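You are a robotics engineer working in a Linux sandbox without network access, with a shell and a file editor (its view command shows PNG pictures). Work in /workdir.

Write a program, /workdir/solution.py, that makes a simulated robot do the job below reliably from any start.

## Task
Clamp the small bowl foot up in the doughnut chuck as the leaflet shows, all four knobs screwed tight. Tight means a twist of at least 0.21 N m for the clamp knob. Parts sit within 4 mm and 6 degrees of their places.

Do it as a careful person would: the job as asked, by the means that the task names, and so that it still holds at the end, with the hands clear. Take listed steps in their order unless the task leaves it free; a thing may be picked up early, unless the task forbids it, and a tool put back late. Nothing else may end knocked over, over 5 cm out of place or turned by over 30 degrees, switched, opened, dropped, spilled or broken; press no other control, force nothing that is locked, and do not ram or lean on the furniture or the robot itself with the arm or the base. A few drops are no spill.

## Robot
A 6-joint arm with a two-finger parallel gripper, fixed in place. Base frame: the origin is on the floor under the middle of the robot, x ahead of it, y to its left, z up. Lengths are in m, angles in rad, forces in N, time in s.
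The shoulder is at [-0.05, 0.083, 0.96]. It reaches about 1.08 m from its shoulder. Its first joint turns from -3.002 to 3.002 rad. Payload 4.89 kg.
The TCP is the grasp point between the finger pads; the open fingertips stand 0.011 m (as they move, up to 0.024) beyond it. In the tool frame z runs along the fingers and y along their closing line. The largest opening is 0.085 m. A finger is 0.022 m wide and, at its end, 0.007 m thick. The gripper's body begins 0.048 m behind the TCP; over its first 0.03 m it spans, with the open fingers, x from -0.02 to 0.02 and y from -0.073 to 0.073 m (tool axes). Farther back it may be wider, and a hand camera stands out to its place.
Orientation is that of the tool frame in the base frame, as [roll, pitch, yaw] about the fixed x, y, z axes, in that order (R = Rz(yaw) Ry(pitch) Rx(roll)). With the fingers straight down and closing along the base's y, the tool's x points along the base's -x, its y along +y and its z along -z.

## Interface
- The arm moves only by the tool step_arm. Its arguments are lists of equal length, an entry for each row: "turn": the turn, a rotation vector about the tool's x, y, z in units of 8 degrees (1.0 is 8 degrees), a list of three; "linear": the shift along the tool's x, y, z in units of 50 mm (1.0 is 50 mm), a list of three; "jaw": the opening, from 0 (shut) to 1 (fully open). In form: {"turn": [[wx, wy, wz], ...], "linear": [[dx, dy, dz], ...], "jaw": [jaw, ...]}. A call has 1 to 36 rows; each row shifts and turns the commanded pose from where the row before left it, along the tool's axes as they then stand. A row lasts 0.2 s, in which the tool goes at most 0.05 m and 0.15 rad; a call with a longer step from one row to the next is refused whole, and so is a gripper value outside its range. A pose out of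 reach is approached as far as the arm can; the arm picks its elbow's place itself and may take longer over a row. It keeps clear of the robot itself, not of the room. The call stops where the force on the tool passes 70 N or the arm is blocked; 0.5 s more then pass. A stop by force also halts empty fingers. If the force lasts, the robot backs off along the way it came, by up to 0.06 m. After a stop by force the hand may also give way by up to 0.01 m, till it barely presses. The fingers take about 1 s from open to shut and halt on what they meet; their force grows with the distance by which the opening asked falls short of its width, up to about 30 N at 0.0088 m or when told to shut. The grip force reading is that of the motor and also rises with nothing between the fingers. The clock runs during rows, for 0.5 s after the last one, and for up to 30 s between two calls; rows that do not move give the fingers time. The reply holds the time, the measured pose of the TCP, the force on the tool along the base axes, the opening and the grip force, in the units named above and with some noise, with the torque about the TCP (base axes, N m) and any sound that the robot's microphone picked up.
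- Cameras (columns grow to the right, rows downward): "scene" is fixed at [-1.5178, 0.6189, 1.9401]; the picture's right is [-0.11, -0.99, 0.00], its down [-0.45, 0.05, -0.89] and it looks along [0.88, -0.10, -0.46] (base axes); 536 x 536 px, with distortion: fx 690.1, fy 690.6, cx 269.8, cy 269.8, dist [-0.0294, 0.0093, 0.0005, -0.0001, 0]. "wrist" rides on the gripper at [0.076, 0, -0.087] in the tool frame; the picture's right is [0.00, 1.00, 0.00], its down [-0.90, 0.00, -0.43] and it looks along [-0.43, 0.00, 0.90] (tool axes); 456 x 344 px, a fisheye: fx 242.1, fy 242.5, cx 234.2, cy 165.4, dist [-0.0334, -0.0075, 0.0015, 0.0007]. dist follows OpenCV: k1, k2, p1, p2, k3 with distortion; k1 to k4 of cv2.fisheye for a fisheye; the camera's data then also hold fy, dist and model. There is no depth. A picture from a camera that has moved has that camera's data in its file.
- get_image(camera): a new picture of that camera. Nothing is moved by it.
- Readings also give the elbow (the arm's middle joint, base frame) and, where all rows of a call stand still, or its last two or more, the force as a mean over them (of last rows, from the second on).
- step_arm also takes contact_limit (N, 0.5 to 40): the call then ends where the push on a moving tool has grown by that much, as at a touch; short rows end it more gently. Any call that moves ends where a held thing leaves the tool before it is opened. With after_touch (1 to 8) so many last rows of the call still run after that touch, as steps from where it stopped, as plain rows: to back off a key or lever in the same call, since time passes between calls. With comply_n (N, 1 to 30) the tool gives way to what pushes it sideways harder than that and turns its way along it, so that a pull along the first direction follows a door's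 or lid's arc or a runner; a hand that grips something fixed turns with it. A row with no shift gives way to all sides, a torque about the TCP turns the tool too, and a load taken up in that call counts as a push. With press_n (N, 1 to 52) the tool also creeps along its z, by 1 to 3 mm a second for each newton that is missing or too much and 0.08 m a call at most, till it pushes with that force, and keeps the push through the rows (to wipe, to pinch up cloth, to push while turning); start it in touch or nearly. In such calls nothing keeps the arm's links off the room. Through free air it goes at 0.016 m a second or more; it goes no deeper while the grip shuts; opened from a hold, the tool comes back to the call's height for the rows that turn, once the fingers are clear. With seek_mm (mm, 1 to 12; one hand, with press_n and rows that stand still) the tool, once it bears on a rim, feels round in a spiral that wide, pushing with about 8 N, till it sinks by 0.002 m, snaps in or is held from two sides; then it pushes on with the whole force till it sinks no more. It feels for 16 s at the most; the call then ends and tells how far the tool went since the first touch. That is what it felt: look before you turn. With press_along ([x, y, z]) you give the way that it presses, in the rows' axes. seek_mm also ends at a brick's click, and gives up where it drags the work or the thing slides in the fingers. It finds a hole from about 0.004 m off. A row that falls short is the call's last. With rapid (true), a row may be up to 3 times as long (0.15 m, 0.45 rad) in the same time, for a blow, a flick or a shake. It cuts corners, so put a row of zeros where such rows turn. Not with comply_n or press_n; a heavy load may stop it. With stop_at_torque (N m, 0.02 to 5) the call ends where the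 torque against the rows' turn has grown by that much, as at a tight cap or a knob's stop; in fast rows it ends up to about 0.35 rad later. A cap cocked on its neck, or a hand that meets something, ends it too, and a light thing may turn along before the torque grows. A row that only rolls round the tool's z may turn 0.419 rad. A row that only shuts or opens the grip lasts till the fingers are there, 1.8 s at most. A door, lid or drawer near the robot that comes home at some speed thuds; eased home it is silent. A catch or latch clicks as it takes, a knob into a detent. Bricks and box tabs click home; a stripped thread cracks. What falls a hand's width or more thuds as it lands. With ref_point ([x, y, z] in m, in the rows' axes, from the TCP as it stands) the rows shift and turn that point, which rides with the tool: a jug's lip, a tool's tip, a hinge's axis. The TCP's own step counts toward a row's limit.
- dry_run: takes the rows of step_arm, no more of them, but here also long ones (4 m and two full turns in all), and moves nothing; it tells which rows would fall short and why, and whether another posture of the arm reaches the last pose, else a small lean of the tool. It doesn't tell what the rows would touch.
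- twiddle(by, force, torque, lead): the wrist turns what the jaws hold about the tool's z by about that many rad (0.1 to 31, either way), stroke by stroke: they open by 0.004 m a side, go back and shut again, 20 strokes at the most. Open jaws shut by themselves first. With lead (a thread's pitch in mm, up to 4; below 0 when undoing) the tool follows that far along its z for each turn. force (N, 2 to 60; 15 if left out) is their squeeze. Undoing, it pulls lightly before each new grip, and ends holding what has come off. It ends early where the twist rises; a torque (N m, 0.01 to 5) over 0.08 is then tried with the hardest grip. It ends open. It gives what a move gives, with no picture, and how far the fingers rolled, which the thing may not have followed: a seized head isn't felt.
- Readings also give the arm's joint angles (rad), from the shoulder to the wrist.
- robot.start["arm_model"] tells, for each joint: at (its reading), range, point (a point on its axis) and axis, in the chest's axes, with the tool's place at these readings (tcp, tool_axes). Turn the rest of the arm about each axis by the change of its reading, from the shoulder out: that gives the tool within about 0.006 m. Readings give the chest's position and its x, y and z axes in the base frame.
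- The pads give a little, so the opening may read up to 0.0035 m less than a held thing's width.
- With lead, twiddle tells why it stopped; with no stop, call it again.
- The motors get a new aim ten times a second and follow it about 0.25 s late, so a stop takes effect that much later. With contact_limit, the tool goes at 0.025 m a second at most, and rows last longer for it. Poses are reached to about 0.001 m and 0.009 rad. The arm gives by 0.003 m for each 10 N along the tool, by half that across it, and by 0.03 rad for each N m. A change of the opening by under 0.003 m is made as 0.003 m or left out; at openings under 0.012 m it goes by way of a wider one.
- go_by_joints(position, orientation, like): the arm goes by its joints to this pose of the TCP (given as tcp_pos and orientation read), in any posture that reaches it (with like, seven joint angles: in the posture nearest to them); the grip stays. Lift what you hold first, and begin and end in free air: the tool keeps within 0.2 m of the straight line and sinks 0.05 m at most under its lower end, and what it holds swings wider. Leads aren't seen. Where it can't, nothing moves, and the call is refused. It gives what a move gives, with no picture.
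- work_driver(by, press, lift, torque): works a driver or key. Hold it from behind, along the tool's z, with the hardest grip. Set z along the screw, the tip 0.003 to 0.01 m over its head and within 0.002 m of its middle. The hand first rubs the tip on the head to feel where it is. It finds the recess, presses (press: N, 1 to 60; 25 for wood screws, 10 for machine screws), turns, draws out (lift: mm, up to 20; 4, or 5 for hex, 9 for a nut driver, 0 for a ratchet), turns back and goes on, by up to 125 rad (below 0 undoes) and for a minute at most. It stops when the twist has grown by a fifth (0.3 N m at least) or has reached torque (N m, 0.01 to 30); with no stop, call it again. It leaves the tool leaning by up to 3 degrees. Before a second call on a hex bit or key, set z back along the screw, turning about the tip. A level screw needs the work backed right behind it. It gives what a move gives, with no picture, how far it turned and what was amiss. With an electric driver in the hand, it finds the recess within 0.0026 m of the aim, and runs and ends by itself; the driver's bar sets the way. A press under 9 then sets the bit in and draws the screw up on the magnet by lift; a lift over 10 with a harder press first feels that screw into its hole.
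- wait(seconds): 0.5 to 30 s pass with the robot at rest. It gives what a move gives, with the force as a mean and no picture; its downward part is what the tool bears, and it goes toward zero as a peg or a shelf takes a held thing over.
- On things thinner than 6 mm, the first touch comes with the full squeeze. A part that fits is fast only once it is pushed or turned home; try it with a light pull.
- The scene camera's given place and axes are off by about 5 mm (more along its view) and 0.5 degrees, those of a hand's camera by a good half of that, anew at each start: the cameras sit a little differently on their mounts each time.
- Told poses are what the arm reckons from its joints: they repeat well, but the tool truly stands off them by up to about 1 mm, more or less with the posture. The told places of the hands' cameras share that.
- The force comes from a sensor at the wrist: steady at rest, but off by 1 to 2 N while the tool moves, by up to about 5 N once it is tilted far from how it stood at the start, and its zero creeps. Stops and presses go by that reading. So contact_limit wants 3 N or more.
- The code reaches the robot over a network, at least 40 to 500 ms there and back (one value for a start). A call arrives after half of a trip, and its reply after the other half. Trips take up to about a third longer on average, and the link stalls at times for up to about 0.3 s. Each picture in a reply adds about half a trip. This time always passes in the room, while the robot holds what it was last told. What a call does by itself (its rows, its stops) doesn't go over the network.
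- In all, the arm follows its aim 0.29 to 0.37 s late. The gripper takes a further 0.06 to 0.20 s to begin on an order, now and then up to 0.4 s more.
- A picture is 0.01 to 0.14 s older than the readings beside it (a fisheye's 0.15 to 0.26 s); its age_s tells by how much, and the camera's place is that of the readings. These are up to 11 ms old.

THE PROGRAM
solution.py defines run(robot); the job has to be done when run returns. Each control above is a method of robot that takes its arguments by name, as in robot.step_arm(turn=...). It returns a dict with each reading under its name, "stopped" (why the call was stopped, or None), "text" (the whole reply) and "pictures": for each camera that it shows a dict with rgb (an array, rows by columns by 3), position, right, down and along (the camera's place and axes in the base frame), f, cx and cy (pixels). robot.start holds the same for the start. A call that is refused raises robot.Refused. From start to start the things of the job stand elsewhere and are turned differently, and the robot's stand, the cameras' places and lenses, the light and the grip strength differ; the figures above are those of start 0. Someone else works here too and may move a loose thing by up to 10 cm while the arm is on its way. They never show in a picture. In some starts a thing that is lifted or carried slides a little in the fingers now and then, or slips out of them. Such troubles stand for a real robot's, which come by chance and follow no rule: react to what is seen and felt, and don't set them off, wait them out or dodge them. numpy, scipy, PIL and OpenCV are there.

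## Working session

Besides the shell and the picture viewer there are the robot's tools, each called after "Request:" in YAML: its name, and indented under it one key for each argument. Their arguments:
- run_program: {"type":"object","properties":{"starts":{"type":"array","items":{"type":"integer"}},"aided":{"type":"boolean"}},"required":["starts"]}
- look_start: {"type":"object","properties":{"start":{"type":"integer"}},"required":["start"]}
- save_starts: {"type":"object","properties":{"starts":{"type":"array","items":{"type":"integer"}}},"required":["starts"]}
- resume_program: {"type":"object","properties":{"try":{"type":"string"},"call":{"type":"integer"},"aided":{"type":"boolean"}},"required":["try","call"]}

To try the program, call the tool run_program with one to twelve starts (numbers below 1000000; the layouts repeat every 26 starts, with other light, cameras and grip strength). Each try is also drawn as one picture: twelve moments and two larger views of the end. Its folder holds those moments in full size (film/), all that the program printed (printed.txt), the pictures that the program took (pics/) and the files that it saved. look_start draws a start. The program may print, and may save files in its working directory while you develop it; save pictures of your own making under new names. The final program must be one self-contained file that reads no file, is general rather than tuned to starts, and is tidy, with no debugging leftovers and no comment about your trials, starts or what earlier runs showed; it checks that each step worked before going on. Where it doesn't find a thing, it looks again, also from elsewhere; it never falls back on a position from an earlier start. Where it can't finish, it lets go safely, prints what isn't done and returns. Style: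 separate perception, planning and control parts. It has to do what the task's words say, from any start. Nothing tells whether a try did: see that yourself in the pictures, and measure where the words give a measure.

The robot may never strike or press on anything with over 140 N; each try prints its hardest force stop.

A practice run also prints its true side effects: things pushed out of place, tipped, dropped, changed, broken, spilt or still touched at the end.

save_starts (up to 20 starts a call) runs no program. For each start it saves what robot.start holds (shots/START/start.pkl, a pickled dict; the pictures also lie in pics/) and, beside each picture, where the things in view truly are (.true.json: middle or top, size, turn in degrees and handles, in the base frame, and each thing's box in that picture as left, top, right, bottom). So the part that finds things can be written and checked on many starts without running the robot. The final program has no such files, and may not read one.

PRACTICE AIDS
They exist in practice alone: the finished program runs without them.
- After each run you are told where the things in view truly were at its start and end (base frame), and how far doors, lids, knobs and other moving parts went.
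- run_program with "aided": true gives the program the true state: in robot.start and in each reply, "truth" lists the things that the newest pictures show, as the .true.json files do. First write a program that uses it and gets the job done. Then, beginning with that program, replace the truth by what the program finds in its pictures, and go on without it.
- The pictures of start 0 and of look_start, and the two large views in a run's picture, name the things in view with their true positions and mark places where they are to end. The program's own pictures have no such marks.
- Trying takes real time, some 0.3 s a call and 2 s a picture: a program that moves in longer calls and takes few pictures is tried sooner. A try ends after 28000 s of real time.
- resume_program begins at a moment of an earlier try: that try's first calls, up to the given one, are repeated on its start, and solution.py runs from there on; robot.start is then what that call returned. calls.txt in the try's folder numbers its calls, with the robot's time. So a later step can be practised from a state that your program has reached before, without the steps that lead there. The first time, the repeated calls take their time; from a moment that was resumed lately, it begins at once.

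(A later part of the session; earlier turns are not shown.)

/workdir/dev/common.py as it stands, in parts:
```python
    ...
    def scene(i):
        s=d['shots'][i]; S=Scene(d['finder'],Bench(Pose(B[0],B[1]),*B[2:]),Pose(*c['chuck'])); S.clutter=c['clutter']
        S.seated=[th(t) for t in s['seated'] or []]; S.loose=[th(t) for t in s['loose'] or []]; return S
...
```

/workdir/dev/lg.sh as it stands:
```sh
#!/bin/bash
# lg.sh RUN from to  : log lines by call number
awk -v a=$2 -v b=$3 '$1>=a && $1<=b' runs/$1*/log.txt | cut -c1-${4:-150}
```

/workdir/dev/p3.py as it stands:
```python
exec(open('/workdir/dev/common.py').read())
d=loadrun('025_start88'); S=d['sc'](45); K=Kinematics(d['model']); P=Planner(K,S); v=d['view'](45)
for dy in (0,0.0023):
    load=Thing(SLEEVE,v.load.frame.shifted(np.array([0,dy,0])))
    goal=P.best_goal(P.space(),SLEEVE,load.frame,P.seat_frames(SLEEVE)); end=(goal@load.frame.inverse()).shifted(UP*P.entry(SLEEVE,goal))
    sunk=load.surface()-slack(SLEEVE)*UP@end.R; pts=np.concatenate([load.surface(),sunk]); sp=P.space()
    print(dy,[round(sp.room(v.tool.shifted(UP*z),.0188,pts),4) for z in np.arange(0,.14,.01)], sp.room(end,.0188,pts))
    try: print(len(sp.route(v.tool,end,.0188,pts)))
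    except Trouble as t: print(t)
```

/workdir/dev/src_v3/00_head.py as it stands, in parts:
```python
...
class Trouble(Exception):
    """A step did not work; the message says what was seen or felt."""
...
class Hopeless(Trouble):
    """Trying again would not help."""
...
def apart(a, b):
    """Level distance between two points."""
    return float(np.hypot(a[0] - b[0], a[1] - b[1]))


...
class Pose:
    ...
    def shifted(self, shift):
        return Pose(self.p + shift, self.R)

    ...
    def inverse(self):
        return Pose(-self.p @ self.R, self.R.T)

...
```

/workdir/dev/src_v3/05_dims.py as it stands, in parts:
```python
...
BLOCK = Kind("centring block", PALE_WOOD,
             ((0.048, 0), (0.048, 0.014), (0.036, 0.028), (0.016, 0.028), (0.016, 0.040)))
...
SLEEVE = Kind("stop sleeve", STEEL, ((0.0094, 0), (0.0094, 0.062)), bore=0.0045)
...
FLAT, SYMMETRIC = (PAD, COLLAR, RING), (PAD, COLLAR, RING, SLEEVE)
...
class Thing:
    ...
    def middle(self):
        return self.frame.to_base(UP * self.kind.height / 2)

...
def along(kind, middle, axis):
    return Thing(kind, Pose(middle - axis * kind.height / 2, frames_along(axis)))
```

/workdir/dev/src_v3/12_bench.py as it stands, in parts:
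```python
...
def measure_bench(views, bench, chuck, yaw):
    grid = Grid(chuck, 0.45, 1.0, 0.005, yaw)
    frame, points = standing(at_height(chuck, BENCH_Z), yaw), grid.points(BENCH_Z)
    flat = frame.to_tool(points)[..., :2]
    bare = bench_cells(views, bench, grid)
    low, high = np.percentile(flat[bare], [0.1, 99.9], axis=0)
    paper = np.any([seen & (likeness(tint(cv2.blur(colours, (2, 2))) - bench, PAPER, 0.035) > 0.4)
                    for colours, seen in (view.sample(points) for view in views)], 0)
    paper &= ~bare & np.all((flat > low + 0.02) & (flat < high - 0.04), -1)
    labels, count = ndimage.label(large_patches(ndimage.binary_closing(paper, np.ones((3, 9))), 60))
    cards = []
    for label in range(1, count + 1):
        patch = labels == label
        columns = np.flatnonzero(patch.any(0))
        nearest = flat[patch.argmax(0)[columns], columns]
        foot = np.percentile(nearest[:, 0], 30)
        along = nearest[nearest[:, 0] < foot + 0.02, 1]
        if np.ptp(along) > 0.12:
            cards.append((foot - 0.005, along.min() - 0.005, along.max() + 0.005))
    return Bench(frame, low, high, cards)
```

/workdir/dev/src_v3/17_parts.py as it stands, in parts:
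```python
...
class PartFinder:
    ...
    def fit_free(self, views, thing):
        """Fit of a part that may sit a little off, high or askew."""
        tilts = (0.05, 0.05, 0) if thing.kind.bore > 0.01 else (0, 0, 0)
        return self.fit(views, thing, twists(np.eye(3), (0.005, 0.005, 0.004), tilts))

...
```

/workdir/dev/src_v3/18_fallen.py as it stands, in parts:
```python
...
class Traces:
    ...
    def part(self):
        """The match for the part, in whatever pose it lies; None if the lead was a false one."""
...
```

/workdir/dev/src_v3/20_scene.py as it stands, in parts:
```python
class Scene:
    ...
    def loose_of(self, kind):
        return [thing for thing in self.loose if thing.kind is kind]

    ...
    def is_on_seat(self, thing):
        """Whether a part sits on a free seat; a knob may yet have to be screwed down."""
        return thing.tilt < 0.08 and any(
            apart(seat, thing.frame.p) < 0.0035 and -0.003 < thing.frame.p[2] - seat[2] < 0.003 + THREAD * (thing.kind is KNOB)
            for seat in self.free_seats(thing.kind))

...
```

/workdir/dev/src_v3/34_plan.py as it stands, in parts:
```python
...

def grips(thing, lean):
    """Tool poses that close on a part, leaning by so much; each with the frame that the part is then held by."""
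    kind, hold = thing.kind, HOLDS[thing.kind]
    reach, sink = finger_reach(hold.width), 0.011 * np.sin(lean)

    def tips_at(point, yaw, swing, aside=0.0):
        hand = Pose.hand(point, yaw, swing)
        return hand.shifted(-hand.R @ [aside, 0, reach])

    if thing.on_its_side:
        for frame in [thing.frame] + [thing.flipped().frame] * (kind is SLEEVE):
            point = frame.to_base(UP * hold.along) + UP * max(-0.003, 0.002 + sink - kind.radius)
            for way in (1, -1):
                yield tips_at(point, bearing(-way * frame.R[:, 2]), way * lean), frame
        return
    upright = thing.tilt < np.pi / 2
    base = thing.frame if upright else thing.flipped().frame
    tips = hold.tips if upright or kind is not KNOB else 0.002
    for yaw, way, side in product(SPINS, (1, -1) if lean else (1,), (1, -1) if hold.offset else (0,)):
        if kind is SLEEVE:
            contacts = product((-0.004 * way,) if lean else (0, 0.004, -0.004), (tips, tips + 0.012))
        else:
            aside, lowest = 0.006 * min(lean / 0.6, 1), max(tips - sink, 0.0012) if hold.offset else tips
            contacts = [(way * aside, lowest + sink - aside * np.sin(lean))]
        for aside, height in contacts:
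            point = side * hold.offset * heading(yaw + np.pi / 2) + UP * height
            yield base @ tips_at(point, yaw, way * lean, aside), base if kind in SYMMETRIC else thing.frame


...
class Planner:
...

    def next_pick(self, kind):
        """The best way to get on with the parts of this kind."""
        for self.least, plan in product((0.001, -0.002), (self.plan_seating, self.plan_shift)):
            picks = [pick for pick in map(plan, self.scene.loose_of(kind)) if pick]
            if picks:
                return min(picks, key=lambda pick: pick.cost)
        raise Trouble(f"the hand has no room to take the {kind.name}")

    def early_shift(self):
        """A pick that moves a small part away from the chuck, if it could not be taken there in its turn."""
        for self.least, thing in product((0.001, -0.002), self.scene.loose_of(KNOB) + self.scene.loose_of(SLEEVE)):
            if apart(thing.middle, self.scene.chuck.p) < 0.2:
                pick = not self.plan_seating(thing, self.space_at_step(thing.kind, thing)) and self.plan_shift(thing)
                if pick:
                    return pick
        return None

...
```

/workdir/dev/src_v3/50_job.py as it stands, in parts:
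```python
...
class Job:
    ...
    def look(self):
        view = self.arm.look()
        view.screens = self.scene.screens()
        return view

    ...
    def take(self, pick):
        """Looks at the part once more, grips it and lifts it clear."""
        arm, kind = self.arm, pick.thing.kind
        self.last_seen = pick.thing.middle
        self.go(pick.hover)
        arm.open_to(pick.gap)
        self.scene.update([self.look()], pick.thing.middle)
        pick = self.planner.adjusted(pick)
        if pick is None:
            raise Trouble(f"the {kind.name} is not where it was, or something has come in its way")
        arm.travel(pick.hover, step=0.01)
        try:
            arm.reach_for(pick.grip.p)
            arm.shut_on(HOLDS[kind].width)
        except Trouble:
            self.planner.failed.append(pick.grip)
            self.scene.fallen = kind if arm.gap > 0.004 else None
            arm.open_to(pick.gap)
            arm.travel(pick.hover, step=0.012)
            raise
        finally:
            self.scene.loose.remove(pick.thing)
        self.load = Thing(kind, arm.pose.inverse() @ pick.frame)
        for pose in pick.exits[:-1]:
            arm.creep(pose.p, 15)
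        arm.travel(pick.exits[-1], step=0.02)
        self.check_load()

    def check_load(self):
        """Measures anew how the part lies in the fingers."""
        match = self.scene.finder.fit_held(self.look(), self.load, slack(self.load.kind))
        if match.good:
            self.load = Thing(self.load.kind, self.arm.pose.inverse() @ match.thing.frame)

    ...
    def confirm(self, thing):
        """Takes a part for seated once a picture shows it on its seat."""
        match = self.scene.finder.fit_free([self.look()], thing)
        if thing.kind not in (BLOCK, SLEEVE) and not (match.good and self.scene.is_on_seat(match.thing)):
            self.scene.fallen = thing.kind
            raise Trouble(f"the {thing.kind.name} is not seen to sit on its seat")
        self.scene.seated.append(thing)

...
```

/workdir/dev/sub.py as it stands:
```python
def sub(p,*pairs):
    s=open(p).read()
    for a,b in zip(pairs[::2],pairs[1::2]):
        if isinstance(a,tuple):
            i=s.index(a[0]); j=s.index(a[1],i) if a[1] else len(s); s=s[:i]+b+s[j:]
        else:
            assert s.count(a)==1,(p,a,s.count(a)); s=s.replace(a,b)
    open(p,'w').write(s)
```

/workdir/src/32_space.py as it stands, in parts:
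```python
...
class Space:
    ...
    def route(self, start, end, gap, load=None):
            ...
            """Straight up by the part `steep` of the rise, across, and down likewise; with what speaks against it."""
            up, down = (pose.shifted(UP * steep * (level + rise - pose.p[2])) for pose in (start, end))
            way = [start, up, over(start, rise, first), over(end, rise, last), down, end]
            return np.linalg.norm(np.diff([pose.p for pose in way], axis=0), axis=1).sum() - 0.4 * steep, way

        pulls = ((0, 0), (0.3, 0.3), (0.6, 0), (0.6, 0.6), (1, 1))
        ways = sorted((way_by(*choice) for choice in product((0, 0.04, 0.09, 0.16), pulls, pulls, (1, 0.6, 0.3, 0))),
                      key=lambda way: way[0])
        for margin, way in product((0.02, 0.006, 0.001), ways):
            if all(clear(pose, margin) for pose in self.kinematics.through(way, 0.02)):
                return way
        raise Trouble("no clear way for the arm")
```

```bash
cd /workdir; export OMP_NUM_THREADS=1 OPENBLAS_NUM_THREADS=1; python3 - <<'E'
exec(open('dev/sub.py').read())
sub('src/32_space.py', 'for margin, way in product((0.02, 0.006, 0.001), ways):', 'for margin, (_, way) in product((0.02, 0.006, 0.001), ways):')
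sub('src/12_bench.py', 'along.min() - 0.005, along.max() + 0.005', 'along.min(), along.max()')
sub('src/34_plan.py', '''def grips(thing, lean):''', '''def in_fingers(thing, tool, gap):
    """A held part in the tool frame. Along their closing line the fingers fix its place better than a picture can."""
    load = Thing(thing.kind, tool.inverse() @ thing.frame)
    across = np.sign(load.middle[1]) * (thing.kind.radius - gap / 2) * (thing.kind in FLAT)
    return Thing(thing.kind, load.frame.shifted([0, across - load.middle[1], 0]))


def grips(thing, lean):''',
('''    def next_pick(self, kind):''','''    def early_shift'''), '''    def plan_room(self, thing):
        """A pick that takes a close neighbour away from a part."""
        def gap(other):
            return apart(other.middle, thing.middle) - other.kind.radius - thing.kind.radius

        neighbours = sorted((other for other in self.scene.loose if other is not thing and gap(other) < 0.05), key=gap)
        return next(filter(None, map(self.plan_shift, neighbours)), None)

    def next_pick(self, kind):
        """The best way to get on with the parts of this kind."""
        for self.least, plan in product((0.001, -0.002, -0.005), (self.plan_seating, self.plan_shift, self.plan_room)):
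            picks = [pick for pick in map(plan, self.scene.loose_of(kind)) if pick]
            if picks:
                return min(picks, key=lambda pick: pick.cost)
        raise Hopeless(f"the hand has no room to take the {kind.name}")

''')
sub('src/50_job.py', 'self.load = Thing(kind, arm.pose.inverse() @ pick.frame)', 'self.load = in_fingers(Thing(kind, pick.frame), arm.pose, arm.gap)',
'self.load = Thing(self.load.kind, self.arm.pose.inverse() @ match.thing.frame)', 'self.load = in_fingers(match.thing, self.arm.pose, self.arm.gap)',
('''        """Takes a part for seated once''', '''        self.scene.seated.append(thing)'''),
'''        """Takes a part for seated once a picture shows it there; block and sleeves were felt to go onto pin and studs."""
        if thing.kind not in (BLOCK, SLEEVE):
            match = self.scene.finder.fit_free([self.look()], thing)
            if not (match.good and self.scene.is_on_seat(match.thing)):
                self.scene.fallen = thing.kind
                raise Trouble(f"the {thing.kind.name} is not seen to sit on its seat")
''')
E
python3 dev/p3.py; cat dev/p1.py
```

```text
0 [np.float64(0.0015), np.float64(0.0014), np.float64(0.0015), np.float64(0.0106), np.float64(0.0134), np.float64(0.0134), np.float64(0.0134), np.float64(0.0134), -1.0, -1.0, -1.0, -1.0, -1.0, -1.0, -1.0] 0.009984151730870855
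6
0.0023 [np.float64(0.0017), np.float64(0.0016), np.float64(0.0017), np.float64(0.0106), np.float64(0.013), np.float64(0.013), np.float64(0.013), np.float64(0.013), -1.0, -1.0, -1.0, -1.0, -1.0, -1.0, -1.0] 0.00998415173086565
6
exec(open('/workdir/dev/common.py').read())
import copy
try: SC=pickle.load(open('/workdir/dev/scenes.pkl','rb'))
except FileNotFoundError:
    SC=[]
    for r in RUNS:
        S=scene_of(loadc(r)); SC.append(dict(b=S.finder.bench,bench=(S.bench.frame.p,S.bench.frame.R,S.bench.low,S.bench.high,S.bench.cards),chuck=(S.chuck.p,S.chuck.R),loose=[(PARTS.index(t.kind),t.frame.p,t.frame.R) for t in S.loose],clutter=S.clutter))
        print(r[-2:],np.round(S.bench.cards,2).tolist(),[(*np.round(S.bench.frame.to_tool(c[0])[:2],2).tolist(),round(c[1],3)) for c in S.clutter if S.bench.frame.to_tool(c[0])[1]<.68])
    pickle.dump(SC,open('/workdir/dev/scenes.pkl','wb'))
def mk(i):
    c=SC[i]; B=c['bench']; S=Scene(PartFinder(c['b']),Bench(Pose(B[0],B[1]),*B[2:]),Pose(*c['chuck'])); S.clutter=c['clutter']
    S.loose=[Thing(PARTS[k],Pose(p,R)) for k,p,R in c['loose']]; return S
def lean(p): return round(np.degrees(angle_between(p.R[:,2],-UP)))
def simulate(S):
    P=Planner(KIN,S); log=[]; pose=Pose.hand(at_height(S.chuck.p,1.0),S.bench.yaw)
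    def do(pk):
        nonlocal pose
        k=pk.thing.kind; P.space().route(pose,pk.hover,pk.gap); S.loose.remove(pk.thing); held=pk.grip.inverse()@pk.frame
        g=P.best_goal(P.space(),k,held,pk.goals); end=(g@held.inverse()).shifted(UP*P.entry(k,g))
        P.space().route(pk.exits[-1],end,HOLDS[k].width,Thing(k,held).surface()); pose=end
        (S.seated if pk.seats_it else S.loose).append(Thing(k,g))
        sl=apart(pk.exits[-1].p,pk.grip.p)
        if P.least<0 or lean(pk.grip) or sl>0 or not pk.seats_it: log.append('%s%s%d%s'%(NAMES[k],'' if pk.seats_it else '>',lean(pk.grip),'/s%d'%(sl*1000+.5) if sl>0 else '')+'!'*(P.least<0))
    for _ in range(8):
        pk=P.early_shift()
        if not pk: break
        log.append('early'); do(pk)
    for k in PARTS:
        n=0
        while S.free_seats(k):
            n+=1
            try: pk=P.next_pick(k)
            except Trouble: pk=None
            if not pk or n>9: log.append('STUCK %s %s'%(NAMES[k],[np.round(S.bench.frame.to_tool(t.middle)[:2],3).tolist() for t in S.loose_of(k)])); break
            do(pk)
    return log
if __name__=='__main__':
  for i in [int(a) for a in sys.argv[1:]] or range(26):
    t0=time.time()
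    try: log=simulate(mk(i))
    except Trouble as e: log=['TROUBLE',str(e)]
    print(i,'%.0fs'%(time.time()-t0),' '.join(log),flush=True)
```

```bash
cd /workdir; export OMP_NUM_THREADS=1 OPENBLAS_NUM_THREADS=1; python3 - <<'E'
exec(open('dev/sub.py').read())
sub('src/34_plan.py', '''        for self.least, plan in product((0.001, -0.002, -0.005), (self.plan_seating, self.plan_shift, self.plan_room)):
''', '''        plans = (self.plan_seating, self.plan_shift)
        for self.least, plan in (*product((0.001, -0.002), plans), (0.001, self.plan_room), *product((-0.005,), plans)):
''')
E
python3 dev/build.py dev/hook.py; python3 -c "import ast;ast.parse(open('solution.py').read())"
```

```text
(no output)
```

Request:
run_program:
  starts: [104,106,109,113,115,116,122,129]
  aided: true

```text
start 104: the program ran to its end; ended at 1734 s after 381 calls; force stops 0; side effects: none; picture: runs/026_start104/film.png
truly, at the start (base frame, m): centring block middle [0.856, 0.337, 0.76], turned -49.0 degrees; rim pad middle [0.454, 0.782, 0.744], turned 20.0 degrees; small tenoned bowl middle [0.728, 0.265, 0.77], turned -58.0 degrees; cork collar middle [0.357, 0.61, 0.744], turned -126.0 degrees; clamp ring middle [0.569, 0.571, 0.746], turned 41.0 degrees; stop sleeve middle [0.919, 0.242, 0.771], turned -139.0 degrees; stop sleeve middle [0.757, 0.149, 0.771], turned -5.0 degrees; stop sleeve middle [1.031, 0.311, 0.771], turned -166.0 degrees; stop sleeve middle [0.839, 0.163, 0.771], turned -42.0 degrees; clamp knob middle [0.603, 0.301, 0.749], turned -152.0 degrees; clamp knob middle [0.578, 0.387, 0.749], turned 165.0 degrees; clamp knob middle [0.461, 0.482, 0.749], turned 101.0 degrees; clamp knob middle [0.397, 0.513, 0.749],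 turned -158.0 degrees
truly, at the end (base frame, m): rim pad middle [0.693, 0.411, 0.8], turned 20.0 degrees; small tenoned bowl middle [0.691, 0.413, 0.834], turned -73.0 degrees; cork collar middle [0.69, 0.413, 0.854], turned -150.0 degrees; clamp ring middle [0.692, 0.412, 0.864], turned 45.0 degrees; stop sleeve middle [0.691, 0.333, 0.827], turned -109.0 degrees; stop sleeve middle [0.691, 0.491, 0.827], turned 11.0 degrees; stop sleeve middle [0.613, 0.411, 0.827], turned -154.0 degrees; clamp knob middle [0.771, 0.412, 0.88], turned 123.0 degrees; clamp knob middle [0.692, 0.333, 0.88], turned 98.0 degrees; clamp knob middle [0.613, 0.412, 0.88], turned 15.0 degrees; clamp knob middle [0.692, 0.491, 0.88], turned 176.0 degrees; doughnut chuck leaflet middle [0.799, 0.59, 0.887], turned -45.0 degrees
[109] Trying again: the part left the fingers.
[130] Trying again: the part left the fingers.
[147] Trying again: the part left the fingers.
[381] Done: the bowl is clamped and all four knobs are tight.
calls 381 pics 84 cpu 68

start 106: the program ran to its end; ended at 1513 s after 289 calls; force stops 0; side effects: none; picture: runs/026_start106/film.png
truly, at the start (base frame, m): centring block middle [0.692, 0.331, 0.76], turned -42.0 degrees; rim pad middle [0.252, 0.806, 0.744], turned -51.0 degrees; small tenoned bowl middle [0.545, 0.266, 0.77], turned 160.0 degrees; cork collar middle [0.12, 0.702, 0.744], turned 25.0 degrees; clamp ring middle [0.42, 0.5, 0.746], turned -133.0 degrees; stop sleeve middle [0.66, 0.12, 0.771], turned 128.0 degrees; stop sleeve middle [0.657, 0.21, 0.771], turned 172.0 degrees; stop sleeve middle [0.76, 0.282, 0.771], turned 163.0 degrees; stop sleeve middle [0.62, 0.182, 0.771], turned -173.0 degrees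; clamp knob middle [0.247, 0.612, 0.749], turned -161.0 degrees; clamp knob middle [0.395, 0.326, 0.749], turned -104.0 degrees; clamp knob middle [0.315, 0.642, 0.749], turned 86.0 degrees; clamp knob middle [0.337, 0.386, 0.749], turned 123.0 degrees; shaft guide middle [0.055, 0.786, 0.744], turned -45.0 degrees
truly, at the end (base frame, m): rim pad middle [0.551, 0.411, 0.8], turned -51.0 degrees; small tenoned bowl middle [0.551, 0.413, 0.834], turned 160.0 degrees; cork collar middle [0.551, 0.412, 0.854], turned 24.0 degrees; clamp ring middle [0.55, 0.412, 0.864], turned -135.0 degrees; stop sleeve middle [0.471, 0.412, 0.827], turned 95.0 degrees; stop sleeve middle [0.55, 0.49, 0.827], turned -158.0 degrees; stop sleeve middle [0.55, 0.333, 0.827], turned -167.0 degrees; clamp knob middle [0.629, 0.412, 0.88], turned 118.0 degrees; clamp knob middle [0.55, 0.491, 0.88], turned -180.0 degrees; clamp knob middle [0.55, 0.333, 0.88], turned 10.0 degrees; clamp knob middle [0.471, 0.412, 0.88], turned 45.0 degrees; doughnut chuck leaflet middle [0.678, 0.564, 0.887], turned -45.0 degrees
[91] Trying again: the part left the fingers.
[289] Done: the bowl is clamped and all four knobs are tight.
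calls 289 pics 61 cpu 35

start 109: the program ran to its end; ended at 1812 s after 390 calls; force stops 0; side effects: none; picture: runs/026_start109/film.png
truly, at the start (base frame, m): centring block middle [0.881, 0.229, 0.76], turned 118.0 degrees; rim pad middle [0.44, 0.748, 0.744], turned -158.0 degrees; small tenoned bowl middle [0.713, 0.163, 0.77], turned -152.0 degrees; cork collar middle [0.286, 0.634, 0.744], turned -152.0 degrees; clamp ring middle [0.533, 0.534, 0.746], turned -44.0 degrees; stop sleeve middle [0.8, 0.066, 0.771], turned -168.0 degrees; stop sleeve middle [0.844, 0.315, 0.771], turned -35.0 degrees; stop sleeve middle [1.056, 0.304, 0.771], turned -158.0 degrees; stop sleeve middle [0.829, 0.019, 0.771], turned -86.0 degrees; clamp knob middle [0.354, 0.545, 0.749], turned 151.0 degrees; clamp knob middle [0.547, 0.354, 0.749], turned 47.0 degrees; clamp knob middle [0.429, 0.395, 0.749], turned 167.0 degrees; clamp knob middle [0.395, 0.486, 0.749], turned -27.0 degrees; shaft guide middle [0.197, 0.716, 0.744], turned -45.0 degrees
truly, at the end (base frame, m): rim pad middle [0.692, 0.34, 0.8], turned -158.0 degrees; small tenoned bowl middle [0.692, 0.341, 0.834], turned -152.0 degrees; cork collar middle [0.692, 0.341, 0.854], turned -152.0 degrees; clamp ring middle [0.691, 0.341, 0.864], turned -45.0 degrees; stop sleeve middle [0.692, 0.262, 0.827], turned -5.0 degrees; stop sleeve middle [0.612, 0.341, 0.827], turned 3.0 degrees; clamp knob middle [0.692, 0.42, 0.88], turned 124.0 degrees; clamp knob middle [0.771, 0.341, 0.88], turned -18.0 degrees; clamp knob middle [0.613, 0.341, 0.88], turned 86.0 degrees; clamp knob middle [0.692, 0.262, 0.88], turned -79.0 degrees; doughnut chuck leaflet middle [0.801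, 0.522, 0.887], turned -46.0 degrees
[72] Trying again: the part left the fingers.
[90] Trying again: the part left the fingers.
[283] Trying again: the fingers shut to 0 mm instead of 32 mm.
[390] Done: the bowl is clamped and all four knobs are tight.
calls 390 pics 90 cpu 72

start 113: the program ran to its end; ended at 1368 s after 279 calls; force stops 0; side effects: none; picture: runs/026_start113/film.png
truly, at the start (base frame, m): centring block middle [0.459, -0.881, 0.76], turned 168.0 degrees; rim pad middle [0.925, -0.335, 0.744], turned -41.0 degrees; small tenoned bowl middle [0.353, -0.634, 0.77], turned -143.0 degrees; cork collar middle [0.79, -0.161, 0.744], turned -27.0 degrees; clamp ring middle [0.663, -0.466, 0.746], turned -124.0 degrees; stop sleeve middle [0.31, -0.763, 0.771], turned 78.0 degrees; stop sleeve middle [0.571, -0.681, 0.771], turned -48.0 degrees; stop sleeve middle [0.202, -0.744, 0.771], turned 102.0 degrees; stop sleeve middle [0.352, -0.785, 0.771], turned -137.0 degrees; clamp knob middle [0.45, -0.745, 0.749], turned 22.0 degrees; clamp knob middle [0.687, -0.213, 0.749], turned -11.0 degrees; clamp knob middle [0.644, -0.279, 0.749], turned -17.0 degrees; clamp knob middle [0.51, -0.347, 0.749], turned -129.0 degrees
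truly, at the end (base frame, m): rim pad middle [0.518, -0.586, 0.8], turned -42.0 degrees; small tenoned bowl middle [0.518, -0.586, 0.834], turned -143.0 degrees; cork collar middle [0.517, -0.585, 0.854], turned -27.0 degrees; clamp ring middle [0.518, -0.584, 0.864], turned -135.0 degrees; stop sleeve middle [0.518, -0.506, 0.827], turned 108.0 degrees; stop sleeve middle [0.597, -0.585, 0.827], turned -138.0 degrees; stop sleeve middle [0.438, -0.586, 0.827], turned -107.0 degrees; clamp knob middle [0.518, -0.664, 0.88], turned -6.0 degrees; clamp knob middle [0.518, -0.506, 0.88], turned -94.0 degrees; clamp knob middle [0.439, -0.585, 0.88], turned -64.0 degrees; clamp knob middle [0.597, -0.585, 0.88], turned -155.0 degrees; doughnut chuck leaflet middle [0.696, -0.693, 0.887], turned -135.0 degrees
[279] Done: the bowl is clamped and all four knobs are tight.
calls 279 pics 58 cpu 36

start 115: the program ran to its end; ended at 1621 s after 360 calls; force stops 0; side effects: none; picture: runs/026_start115/film.png
truly, at the start (base frame, m): centring block middle [0.184, -0.75, 0.76], turned -137.0 degrees; rim pad middle [0.723, -0.255, 0.744], turned 9.0 degrees; small tenoned bowl middle [0.073, -0.576, 0.77], turned 4.0 degrees; cork collar middle [0.62, -0.11, 0.744], turned 155.0 degrees; clamp ring middle [0.44, -0.383, 0.746], turned -125.0 degrees; stop sleeve middle [0.156, -0.648, 0.771], turned 124.0 degrees; stop sleeve middle [0.151, -0.839, 0.771], turned 70.0 degrees; stop sleeve middle [0.111, -0.707, 0.771], turned -73.0 degrees; stop sleeve middle [-0.017, -0.652, 0.771], turned -46.0 degrees; clamp knob middle [0.195, -0.514, 0.749], turned 42.0 degrees; clamp knob middle [0.26, -0.344, 0.749], turned -100.0 degrees; clamp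 knob middle [0.649, -0.427, 0.749], turned -125.0 degrees; clamp knob middle [0.433, -0.173, 0.749], turned -103.0 degrees
truly, at the end (base frame, m): rim pad middle [0.306, -0.515, 0.8], turned 7.0 degrees; small tenoned bowl middle [0.305, -0.515, 0.834], turned 4.0 degrees; cork collar middle [0.304, -0.515, 0.854], turned 156.0 degrees; clamp ring middle [0.306, -0.514, 0.864], turned -135.0 degrees; stop sleeve middle [0.226, -0.515, 0.827], turned 154.0 degrees; stop sleeve middle [0.385, -0.514, 0.827], turned 145.0 degrees; stop sleeve middle [0.306, -0.435, 0.827], turned -88.0 degrees; clamp knob middle [0.305, -0.436, 0.88], turned -102.0 degrees; clamp knob middle [0.305, -0.594, 0.88], turned 176.0 degrees; clamp knob middle [0.226, -0.515, 0.88], turned 140.0 degrees; clamp knob middle [0.384, -0.515, 0.88], turned 173.0 degrees; doughnut chuck leaflet middle [0.485, -0.624, 0.887], turned -136.0 degrees
[83] Trying again: the part left the fingers.
[360] Done: the bowl is clamped and all four knobs are tight.
calls 360 pics 80 cpu 59

start 116: the program ran to its end; ended at 1378 s after 274 calls; force stops 0; side effects: none; picture: runs/026_start116/film.png
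truly, at the start (base frame, m): centring block middle [0.939, 0.311, 0.76], turned 111.0 degrees; rim pad middle [0.48, 0.784, 0.744], turned 132.0 degrees; small tenoned bowl middle [0.763, 0.272, 0.77], turned -66.0 degrees; cork collar middle [0.248, 0.677, 0.744], turned -23.0 degrees; clamp ring middle [0.521, 0.526, 0.746], turned -38.0 degrees; stop sleeve middle [0.836, 0.111, 0.771], turned 160.0 degrees; stop sleeve middle [0.557, 0.287, 0.771], turned -158.0 degrees; stop sleeve middle [0.636, 0.245, 0.771], turned 76.0 degrees; stop sleeve middle [0.769, 0.129, 0.771], turned 150.0 degrees; clamp knob middle [0.483, 0.332, 0.749], turned 87.0 degrees; clamp knob middle [0.362, 0.473, 0.749], turned 39.0 degrees; clamp knob middle [0.377, 0.609, 0.749], turned -56.0 degrees; clamp knob middle [0.305, 0.562, 0.749], turned -50.0 degrees; shaft guide middle [0.161, 0.751, 0.744], turned -45.0 degrees
truly, at the end (base frame, m): rim pad middle [0.656, 0.377, 0.8], turned 132.0 degrees; small tenoned bowl middle [0.656, 0.376, 0.834], turned -66.0 degrees; cork collar middle [0.657, 0.375, 0.854], turned -23.0 degrees; clamp ring middle [0.656, 0.376, 0.864], turned -45.0 degrees; stop sleeve middle [0.656, 0.456, 0.827], turned -128.0 degrees; stop sleeve middle [0.656, 0.297, 0.827], turned 106.0 degrees; stop sleeve middle [0.577, 0.375, 0.827], turned 120.0 degrees; clamp knob middle [0.656, 0.455, 0.88], turned 18.0 degrees; clamp knob middle [0.577, 0.376, 0.88], turned 5.0 degrees; clamp knob middle [0.656, 0.297, 0.88], turned -105.0 degrees; clamp knob middle [0.735, 0.376, 0.88], turned -93.0 degrees; doughnut chuck leaflet middle [0.764, 0.555, 0.887], turned -45.0 degrees
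[274] Done: the bowl is clamped and all four knobs are tight.
calls 274 pics 58 cpu 42

start 122: the program ran to its end; ended at 1450 s after 302 calls; force stops 0; side effects: none; picture: runs/026_start122/film.png
truly, at the start (base frame, m): centring block middle [0.779, 0.291, 0.76], turned -135.0 degrees; rim pad middle [0.419, 0.771, 0.744], turned 35.0 degrees; small tenoned bowl middle [0.613, 0.217, 0.77], turned 47.0 degrees; cork collar middle [0.286, 0.682, 0.744], turned -89.0 degrees; clamp ring middle [0.549, 0.505, 0.746], turned -135.0 degrees; stop sleeve middle [0.898, 0.251, 0.771], turned 96.0 degrees; stop sleeve middle [0.844, 0.114, 0.771], turned 13.0 degrees; stop sleeve middle [0.915, 0.363, 0.771], turned 106.0 degrees; stop sleeve middle [0.857, 0.186, 0.771], turned 120.0 degrees; clamp knob middle [0.516, 0.337, 0.749], turned -166.0 degrees; clamp knob middle [0.412, 0.403, 0.749], turned 31.0 degrees; clamp knob middle [0.395, 0.597, 0.749], turned -148.0 degrees; clamp knob middle [0.337, 0.556, 0.749], turned -156.0 degrees
truly, at the end (base frame, m): rim pad middle [0.657, 0.376, 0.8], turned 62.0 degrees; small tenoned bowl middle [0.656, 0.377, 0.834], turned 47.0 degrees; cork collar middle [0.655, 0.377, 0.854], turned -90.0 degrees; clamp ring middle [0.656, 0.376, 0.864], turned -135.0 degrees; stop sleeve middle [0.577, 0.376, 0.827], turned 66.0 degrees; stop sleeve middle [0.656, 0.297, 0.827], turned 58.0 degrees; clamp knob middle [0.577, 0.376, 0.88], turned 129.0 degrees; clamp knob middle [0.656, 0.297, 0.88], turned -51.0 degrees; clamp knob middle [0.656, 0.455, 0.88], turned -173.0 degrees; clamp knob middle [0.735, 0.376, 0.88], turned 180.0 degrees; doughnut chuck leaflet middle [0.764,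 0.555, 0.887], turned -45.0 degrees
[39] Trying again: the part left the fingers.
[302] Done: the bowl is clamped and all four knobs are tight.
calls 302 pics 64 cpu 39

start 129: the program ran to its end; ended at 1517 s after 303 calls; force stops 0; side effects: none; picture: runs/026_start129/film.png
truly, at the start (base frame, m): centring block middle [1.012, 0.389, 0.76], turned -125.0 degrees; rim pad middle [0.564, 0.813, 0.744], turned -117.0 degrees; small tenoned bowl middle [0.765, 0.292, 0.77], turned -64.0 degrees; cork collar middle [0.378, 0.747, 0.744], turned 140.0 degrees; clamp ring middle [0.626, 0.569, 0.746], turned -50.0 degrees; stop sleeve middle [0.886, 0.123, 0.771], turned 18.0 degrees; stop sleeve middle [0.895, 0.208, 0.771], turned -110.0 degrees; stop sleeve middle [0.63, 0.325, 0.771], turned -36.0 degrees; stop sleeve middle [0.903, 0.263, 0.771], turned 26.0 degrees; clamp knob middle [0.506, 0.692, 0.749], turned -62.0 degrees; clamp knob middle [0.521, 0.485, 0.749], turned -33.0 degrees; clamp knob middle [0.572, 0.42, 0.749], turned -8.0 degrees; clamp knob middle [0.43, 0.628, 0.749], turned -75.0 degrees
truly, at the end (base frame, m): rim pad middle [0.726, 0.447, 0.8], turned -72.0 degrees; small tenoned bowl middle [0.728, 0.447, 0.834], turned -64.0 degrees; cork collar middle [0.727, 0.448, 0.854], turned 139.0 degrees; clamp ring middle [0.727, 0.447, 0.864], turned -45.0 degrees; stop sleeve middle [0.726, 0.368, 0.827], turned 124.0 degrees; stop sleeve middle [0.648, 0.446, 0.827], turned -105.0 degrees; stop sleeve middle [0.727, 0.527, 0.827], turned 41.0 degrees; clamp knob middle [0.727, 0.368, 0.88], turned -148.0 degrees; clamp knob middle [0.648, 0.447, 0.88], turned -118.0 degrees; clamp knob middle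 [0.727, 0.526, 0.88], turned -80.0 degrees; clamp knob middle [0.806, 0.447, 0.88], turned -160.0 degrees; doughnut chuck leaflet middle [0.835, 0.625, 0.887], turned -45.0 degrees
[33] Trying again: the part left the fingers.
[303] Done: the bowl is clamped and all four knobs are tight.
calls 303 pics 65 cpu 42
```

```bash
cd /workdir; for r in runs/026_*; do echo == $r; grep -E "PRINT|LEAD|TRACES|seek|LOWER False" $r/log.txt | cut -c1-170 | awk '{ if ($0 ~ /seek/) print $1,"seek"; else print }'; done
```

```text
== runs/026_start104
 16   41.2 LEAD stop sleeve [ 0.215 -0.176  0.01 ] 1
 16   41.2 TRACES None None None
 20   53.1 LEAD stop sleeve [0.175 0.265 0.01 ] 3
 20   53.1 TRACES None None None
 24   70.6 LEAD stop sleeve [ 0.169 -0.184  0.012] 2
109  294.2 PRINT Trying again: the part left the fingers.
120  333.0 LEAD cork collar [-0.055  0.107  0.02 ] 4
120  333.0 TRACES hits 417 share 0.88 tilt 43.9 yaw 168.0 fit-true [-0.1 -0.1 -1. ] tilt 44 yaw -109.0 [-0.063  0.108  0.033] fill 0.88
130  362.6 PRINT Trying again: the part left the fingers.
140  399.8 LEAD cork collar [-0.039  0.171  0.01 ] 4
140  399.8 TRACES hits 371 share 0.94 tilt 0.9 yaw 161.9 fit-true [-0.1  0.3 -0.6] tilt 180 yaw -155.0 [-0.042  0.171  0.015] fill 0.99
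147  424.2 PRINT Trying again: the part left the fingers.
157  459.6 LEAD cork collar [-0.041  0.17   0.01 ] 4
157  459.6 TRACES hits 388 share 0.90 tilt 0.3 yaw 160.9 fit-true [-0.4  0.5 -0.6] tilt 180 yaw -154.0 [-0.042  0.171  0.015] fill 0.98
381 1733.5 PRINT Done: the bowl is clamped and all four knobs are tight.
== runs/026_start106
 91  255.0 PRINT Trying again: the part left the fingers.
289 1513.1 PRINT Done: the bowl is clamped and all four knobs are tight.
== runs/026_start109
 16   42.6 LEAD stop sleeve [ 0.21 -0.17  0.01] 1
 16   42.6 TRACES None None None
 20   54.9 LEAD stop sleeve [0.184 0.271 0.01 ] 3
 20   54.9 TRACES None None None
 25   76.6 LEAD stop sleeve [ 0.155 -0.217  0.01 ] 2
 25   76.6 TRACES None None None
 41  134.0 LEAD stop sleeve [-0.08   0.372  0.01 ] 4
 41  134.0 TRACES None None None
 50  167.2 LEAD stop sleeve [ 0.176 -0.182  0.011] 3
 72  226.5 PRINT Trying again: the part left the fingers.
 82  259.8 LEAD centring block [ 0.052 -0.208  0.01 ] 4
 82  259.8 TRACES hits 269 share 1.00 tilt 0.0 yaw 0.3 fit-true [-0.2  0.3  0. ] tilt 0 yaw 125.0 [ 0.052 -0.208  0.02 ] fill 1.00
 90  286.8 PRINT Trying again: the part left the fingers.
102  330.1 LEAD centring block [ 0.05  -0.206  0.01 ] 4
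102  330.1 TRACES hits 247 share 0.99 tilt 0.0 yaw -0.1 fit-true [-0.5  0.4  0. ] tilt 0 yaw 124.0 [ 0.052 -0.207  0.02 ] fill 0.98
264 seek
283  993.7 PRINT Trying again: the fingers shut to 0 mm instead of 32 mm.
390 1812.3 PRINT Done: the bowl is clamped and all four knobs are tight.
== runs/026_start113
279 1368.4 PRINT Done: the bowl is clamped and all four knobs are tight.
== runs/026_start115
 18   44.5 LEAD stop sleeve [ 0.2   -0.168  0.01 ] 2
 18   44.5 TRACES None None None
 25   64.6 LEAD stop sleeve [0.17  0.267 0.01 ] 4
 25   64.6 TRACES None None None
 34   95.0 LEAD stop sleeve [0.146 0.19  0.01 ] 4
 34   95.0 TRACES None None None
 43  131.4 LEAD stop sleeve [ 0.161 -0.216  0.01 ] 4
 83  228.8 PRINT Trying again: the part left the fingers.
 93  258.2 LEAD rim pad [0.106 0.446 0.01 ] 4
 93  258.2 TRACES hits 438 share 1.00 tilt 0.0 yaw 3.5 fit-true [0.3 0.1 0. ] tilt 0 yaw 9.0 [0.116 0.443 0.004] fill 1.00
360 1620.8 PRINT Done: the bowl is clamped and all four knobs are tight.
== runs/026_start116
274 1378.1 PRINT Done: the bowl is clamped and all four knobs are tight.
== runs/026_start122
 39  101.6 PRINT Trying again: the part left the fingers.
 48  128.8 LEAD rim pad [0.058 0.357 0.01 ] 4
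 48  128.8 TRACES hits 410 share 1.00 tilt 0.0 yaw -2.4 fit-true [-0.5 -1.   0. ] tilt 0 yaw 61.0 [0.076 0.368 0.004] fill 1.00
302 1449.8 PRINT Done: the bowl is clamped and all four knobs are tight.
== runs/026_start129
 33   91.3 PRINT Trying again: the part left the fingers.
 42  124.9 LEAD centring block [-0.119 -0.253  0.01 ] 4
 42  124.9 TRACES hits 279 share 1.00 tilt 0.0 yaw 0.7 fit-true [ 0.1 -0.3  0. ] tilt 0 yaw -123.0 [-0.12  -0.255  0.02 ] fill 1.00
303 1516.8 PRINT Done: the bowl is clamped and all four knobs are tight.
```

```bash
cd /workdir; dev/lg.sh 026_start109 274 310 | cut -c1-220
```

```text
274  972.1    step 8 {'contact_limit': 10} [0.6121 0.3407 0.9275] gap 0.0476 F [ 0.1  0.4 -0.2]    
275  972.1 LOOK 71 confirm
275  972.1 SEATED clamp knob off [-0.3 -0.2  1.6] hits 52 share 0.79 tilt 0.0 yaw -0.0 fit-true [-1.1 -0.2  0.7] tilt 0 yaw 86.0
275  972.1 TAKE clamp knob [-0.106  0.313  0.009] tilt 0 lean 0 yaw -0 seats True cost -0.0061
276  978.0    step 19  [0.3946 0.4872 0.838 ] gap 0.0476 F [0.4 0.2 0.9]    
277  979.6    step 3  [0.3945 0.4872 0.838 ] gap 0.0436 F [0.2 0.3 1. ]    
278  979.6 LOOK 72 take
278  979.6 ADJ [ 0.3 -0.5  0. ] fit-true [0.1 0.4 0. ] tilt 0 yaw -27.0
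279  982.0    step 3  [0.3953 0.4865 0.8378] gap 0.0436 F [-0.2  0.5  0.4]    
280  986.6    step 18 {'contact_limit': 6} [0.3955 0.4863 0.7678] gap 0.0436 F [0.3 0.2 0.9]    
281  988.8    step 3  [0.3955 0.4864 0.7678] gap 0.0000 F [0.3 0.1 0.9]    
282  991.1    step 3  [0.3955 0.4864 0.7678] gap 0.0432 F [0.3 0.2 0.9]    
283  993.7    step 8  [0.3952 0.4863 0.8375] gap 0.0432 F [ 0.2  0.3 -0.2]    
283  993.7 PRINT Trying again: the fingers shut to 0 mm instead of 32 mm.
284 1001.6    step 34  [0.4002 0.4815 0.9479] gap 0.0432 F [0.5 0.8 0.7]    
285 1003.7    step 3  [0.4001 0.4815 0.9479] gap 0.0852 F [0.5 0.8 0.6]    
286 1003.7 LOOK 73 search
286 1003.7 TAKE clamp knob [-0.094  0.384  0.009] tilt 0 lean 0 yaw -0 seats True cost -0.0061
287 1013.2    step 34  [0.3527 0.5458 0.8381] gap 0.0852 F [ 0.7 -0.1  0.8]    
288 1015.4    step 3  [0.3527 0.5458 0.8381] gap 0.0436 F [0.7 0.  0.8]    
289 1015.4 LOOK 74 take
289 1015.4 ADJ [ 1.4 -0.4  0. ] fit-true [-0.1  0.5  0. ] tilt 0 yaw 151.0
290 1017.7    step 3  [0.3533 0.5453 0.838 ] gap 0.0436 F [0.3 0.3 0.8]    
291 1022.3    step 18 {'contact_limit': 6} [0.3535 0.5456 0.7675] gap 0.0436 F [0.7 0.1 0.6]    
292 1024.3    step 3  [0.3536 0.5456 0.7676] gap 0.0316 F [0.8 0.  0.6]    
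293 1026.5    step 6 {'contact_limit': 15} [0.3535 0.5455 0.7869] gap 0.0316 F [ 0.5 -0.3 -0.1]    
294 1028.4    step 5  [0.3533 0.5454 0.837 ] gap 0.0316 F [0.3 0.5 0. ]    
295 1028.4 LOOK 75 check_load
295 1028.4 HELD clamp knob moved [-0.   0.5 -0.2] hits 24 share 0.56 tilt 0.0 yaw 0.0 fit-true [ 0.   0.8 -0.4] tilt 0 yaw 151.0
296 1035.0    step 22  [0.6914 0.4196 0.9302] gap 0.0316 F [0.1 0.4 0.5]    
297 1035.0 LOOK 76 check_load
297 1035.0 HELD clamp knob moved [0.  0.5 0. ] hits 23 share 0.53 tilt 0.1 yaw 0.0 fit-true [ 0.1 -0.  -0.2] tilt 0 yaw 151.0
298 1037.2    step 3  [0.6914 0.4196 0.9302] gap 0.0316 F [0.2 0.6 0.6]    
299 1039.8    step 10 {'contact_limit': 4} [0.692  0.42   0.9052] gap 0.0316 F [0.6 0.  1.5] in row 9: the force on the tool changed by as much as was
299 1039.8 LOWER True 7.7 mm
300 1041.2    step 2 {'contact_limit': 5} [0.692  0.42   0.9052] gap 0.0316 F [0.5 0.6 0.2] in row 2: the force on the tool changed by as much as was 
301 1058.8    twid 0 {'by': 3, 'force': 15, 'torque': 0.32, 'lead': 1.25} [0.6924 0.4196 0.9048] gap 0.0476 F [-0.3  0.8  0.2]  M [-0.1, -0.05, -0.01]
302 1060.4    step 3  [0.6914 0.4201 0.906 ] gap 0.0476 F [ 0.3  0.2 -0.1]    
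303 1127.2    twid 0 {'by': 20, 'force': 15, 'torque': 0.32, 'lead': 1.25} [0.6914 0.4196 0.904 ] gap 0.0476 F [0.2 0.2 0.2]  M [-0.03, 0.0, 0.0] est 
304 1128.8    step 3  [0.691  0.421  0.9016] gap 0.0476 F [0.7 0.5 0.4]    
305 1130.3    step 3  [0.6914 0.4197 0.9019] gap 0.0476 F [0.6 0.2 0. ]    
306 1194.7    twid 0 {'by': 20, 'force': 15, 'torque': 0.32, 'lead': 1.25} [0.6913 0.4196 0.9002] gap 0.0476 F [ 0.4  0.2 -0.2]  M [-0.01, 0.05, 0.0] 
307 1196.3    step 3  [0.6913 0.4196 0.8988] gap 0.0476 F [ 0.2  0.8 -0.3]    
308 1221.1    twid 0 {'by': 20, 'force': 15, 'torque': 0.32, 'lead': 1.25} [0.6912 0.4198 0.8985] gap 0.0476 F [-0.1  0.   0.3] t at the wrist rose to
309 1223.7    step 8 {'contact_limit': 10} [0.691  0.4197 0.9279] gap 0.0476 F [ 0.3  0.3 -0.3]    
310 1223.7 LOOK 77 confirm
310 1223.7 SEATED clamp knob off [ 0.2 -0.1  1.4] hits 46 share 0.70 tilt 0.0 yaw -0.0 fit-true [-0.7 -0.1  0.4] tilt 0 yaw 127.0
310 1223.7 TAKE clamp knob [-0.091  0.135  0.009] tilt 0 lean 0 yaw -0 seats True cost -0.0061
```

```bash
cd /workdir; dev/lg.sh 026_start104 100 168 | grep -v "LOOK.*search" | cut -c1-190
```

```text
100  273.9    step 23  [0.3336 0.633  0.8383] gap 0.0561 F [ 0.4 -0.7  0.2]    
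101  275.9    step 3  [0.3336 0.633  0.8384] gap 0.0349 F [ 0.7 -0.9  0.1]    
102  275.9 LOOK 27 take
102  275.9 ADJ [-0.2 -0.7  0. ] fit-true [-0.9 -0.5  0. ] tilt 0 yaw -126.0
103  278.4    step 3  [0.3336 0.633  0.8384] gap 0.0349 F [ 0.5 -1.   0.3]    
104  283.0    step 18 {'contact_limit': 6} [0.3338 0.6331 0.7685] gap 0.0349 F [ 0.6 -0.6  0.2]    
105  285.0    step 3  [0.3338 0.633  0.7685] gap 0.0231 F [ 0.9 -0.4  0.1]    
106  287.2    step 6 {'contact_limit': 15} [0.3336 0.6325 0.7882] gap 0.0231 F [ 0.8 -0.4 -0.6]    
107  289.1    step 5  [0.3335 0.6327 0.8379] gap 0.0231 F [ 0.8 -0.4 -0.4]    
108  289.1 LOOK 28 check_load
108  289.1 HELD cork collar moved [0.  0.7 0.1] hits 60 share 0.87 tilt 0.0 yaw -0.0 fit-true [-0.7 -0.3  0.3] tilt 0 yaw -126.0
109  294.2    step 23  [0.5893 0.4819 0.9626] gap 0.0000 F [ 0.4 -0.4 -0.1] in row 15: the held thing left the tool; the commanded pose is now    
109  294.2 PRINT Trying again: the part left the fingers.
110  296.6    step 7  [0.562  0.409  0.9282] gap 0.0000 F [ 0.9 -0.7  0.2]    
111  299.5    step 3  [0.5619 0.4091 0.9281] gap 0.0853 F [ 0.8 -0.7  0.2]    
113  307.9    step 29  [0.5696 0.4862 0.8981] gap 0.0853 F [ 0.9 -0.7  0.2]    
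115  316.9    step 36  [0.5716 0.4588 0.9435] gap 0.0853 F [ 1.2 -0.3 -0.1]    
116  322.5    step 23  [0.5726 0.4477 0.9042] gap 0.0853 F [ 1.6 -0.9 -0.3]    
118  331.4    step 36  [0.5782 0.4472 0.9243] gap 0.0853 F [0.  0.1 0.3]    
119  333.0    step 3  [0.5783 0.4471 0.9039] gap 0.0853 F [0.3 0.2 0.3]    
120  333.0 LEAD cork collar [-0.055  0.107  0.02 ] 4
120  333.0 TRACES hits 417 share 0.88 tilt 43.9 yaw 168.0 fit-true [-0.1 -0.1 -1. ] tilt 44 yaw -109.0 [-0.063  0.108  0.033] fill 0.88
120  333.0 TAKE cork collar [-0.063  0.108  0.033] tilt 44 lean 0 yaw -67 seats True cost 0.0176
121  343.7    step 21  [0.4941 0.4227 0.8338] gap 0.0853 F [ 1.6 -1.9 -0.5]    
122  346.1    step 3  [0.4941 0.4227 0.8338] gap 0.0353 F [ 1.7 -1.7 -0.6]    
123  346.1 LOOK 33 take
123  346.1 ADJ [0. 0. 0.] fit-true [-0.1 -0.1 -1. ] tilt 44 yaw -109.0
124  348.7    step 3  [0.4941 0.4227 0.8338] gap 0.0353 F [ 1.8 -1.6 -0.8]    
125  353.3    step 18 {'contact_limit': 6} [0.5415 0.4151 0.7832] gap 0.0353 F [ 1.4 -2.2 -0.8]    
126  355.5    step 3  [0.5419 0.415  0.7834] gap 0.0229 F [ 2.  -2.1 -0.3]    
127  357.7    step 6 {'contact_limit': 15} [0.5419 0.4152 0.8031] gap 0.0229 F [ 1.4 -1.9 -1.2]    
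128  359.7    step 5  [0.5421 0.4152 0.8534] gap 0.0229 F [ 1.4 -2.  -1.7]    
129  359.7 LOOK 34 check_load
129  359.7 HELD cork collar moved [-0.  1. -0.] hits 43 share 0.65 tilt 43.8 yaw 168.0 fit-true [ 0.3  1.4 -0.9] tilt 45 yaw -109.0
130  362.6    step 30  [0.5423 0.4155 0.9615] gap 0.0000 F [ 1.6 -1.6 -1.3] in row 5: the held thing left the tool; the commanded pose is now t   
130  362.6 PRINT Trying again: the part left the fingers.
131  368.6    step 25  [0.5202 0.3951 0.9281] gap 0.0000 F [ 0.7 -0.3  0. ]    
132  371.3    step 3  [0.5202 0.3951 0.9282] gap 0.0848 F [ 0.7 -0.4  0.2]    
134  379.7    step 29  [0.5355 0.5427 0.8886] gap 0.0848 F [ 0.6 -0.5  0.3]    
136  388.4    step 36  [0.539  0.5111 0.8941] gap 0.0853 F [ 1.3 -0.1  0.1]    
137  391.9    step 12  [0.5395 0.5062 0.894 ] gap 0.0853 F [ 1.5 -0.6 -0.1]    
139  399.8    step 32  [0.5028 0.5022 0.8882] gap 0.0848 F [ 1.  -0.8  0.1]    
140  399.8 LEAD cork collar [-0.039  0.171  0.01 ] 4
140  399.8 TRACES hits 371 share 0.94 tilt 0.9 yaw 161.9 fit-true [-0.1  0.3 -0.6] tilt 180 yaw -155.0 [-0.042  0.171  0.015] fill 0.99
140  399.8 TAKE cork collar [-0.042  0.171  0.015] tilt 1 lean 0 yaw -19 seats True cost 0.0044
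141  410.8    step 10  [0.5533 0.4738 0.8495] gap 0.0848 F [ 0.6 -0.7  0. ]    
142  413.2    step 3  [0.5532 0.4739 0.8496] gap 0.0349 F [ 0.6 -0.8  0.1]    
143  413.2 LOOK 39 take
143  413.2 ADJ [0. 0. 0.] fit-true [-0.1  0.3 -0.6] tilt 180 yaw -155.0
144  415.7    step 3  [0.5533 0.4738 0.8496] gap 0.0349 F [ 0.6 -0.7 -0.1]    
145  420.2    step 18 {'contact_limit': 6} [0.5542 0.4738 0.7789] gap 0.0349 F [ 0.4 -0.6  0.5]    
146  422.3    step 3  [0.5542 0.4738 0.7789] gap 0.0229 F [ 0.7 -0.8  0.7]    
147  424.2    step 6 {'contact_limit': 15} [0.5541 0.4738 0.7985] gap 0.0000 F [ 0.5 -0.7 -0.2] in row 6: the held thing left the tool; the commanded 
147  424.2 PRINT Trying again: the part left the fingers.
148  427.7    step 12  [0.4916 0.4517 0.9284] gap 0.0000 F [ 0.6 -0.6 -0.2]    
149  430.2    step 3  [0.4916 0.4516 0.9284] gap 0.0848 F [ 0.9 -0.5 -0.2]    
151  438.6    step 29  [0.5804 0.4955 0.8887] gap 0.0848 F [ 0.3 -0.5  0.2]    
153  447.4    step 36  [0.5479 0.4992 0.8939] gap 0.0848 F [0.2 0.1 0.2]    
154  450.9    step 12  [0.5432 0.4995 0.8938] gap 0.0848 F [ 0.  -0.3  0.5]    
156  459.6    step 36  [0.5391 0.5038 0.8944] gap 0.0848 F [ 1.5 -1.  -0.3]    
157  459.6 LEAD cork collar [-0.041  0.17   0.01 ] 4
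157  459.6 TRACES hits 388 share 0.90 tilt 0.3 yaw 160.9 fit-true [-0.4  0.5 -0.6] tilt 180 yaw -154.0 [-0.042  0.171  0.015] fill 0.98
157  459.6 TAKE cork collar [-0.042  0.171  0.015] tilt 0 lean 0 yaw -5 seats True cost 0.0036
158  474.5    step 25  [0.5189 0.5257 0.8497] gap 0.0848 F [ 0.6 -0.7  0.1]    
159  476.7    step 3  [0.5189 0.5257 0.8498] gap 0.0349 F [ 0.4 -0.9 -0.1]    
160  476.7 LOOK 44 take
160  476.7 ADJ [0. 0. 0.] fit-true [-0.4  0.5 -0.6] tilt 180 yaw -154.0
161  479.2    step 3  [0.5189 0.5257 0.8498] gap 0.0349 F [ 0.5 -0.7 -0.1]    
162  483.8    step 18 {'contact_limit': 6} [0.5189 0.5258 0.7794] gap 0.0349 F [ 0.5 -0.5  0.4]    
163  485.9    step 3  [0.5189 0.5258 0.7794] gap 0.0231 F [ 0.8 -0.5  0.5]    
164  488.1    step 6 {'contact_limit': 15} [0.5185 0.5258 0.799 ] gap 0.0231 F [ 0.5 -0.5 -0.4]    
165  490.1    step 5  [0.519  0.5262 0.8493] gap 0.0231 F [ 0.4 -0.6 -0.2]    
166  490.1 LOOK 45 check_load
166  490.1 HELD cork collar moved [-0.   0.5  0.1] hits 39 share 0.58 tilt 0.3 yaw 160.9 fit-true [-0.4 -0.  -0.8] tilt 180 yaw -154.0
167  495.1    step 16  [0.6683 0.4353 0.9214] gap 0.0231 F [ 0.6 -1.2  0.4]    
168  495.1 LOOK 46 check_load
168  495.1 HELD cork collar moved [0.  0.1 0.1] hits 38 share 0.57 tilt 0.2 yaw 165.0 fit-true [ 0.1  0.4 -0.6] tilt 180 yaw -150.0
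```

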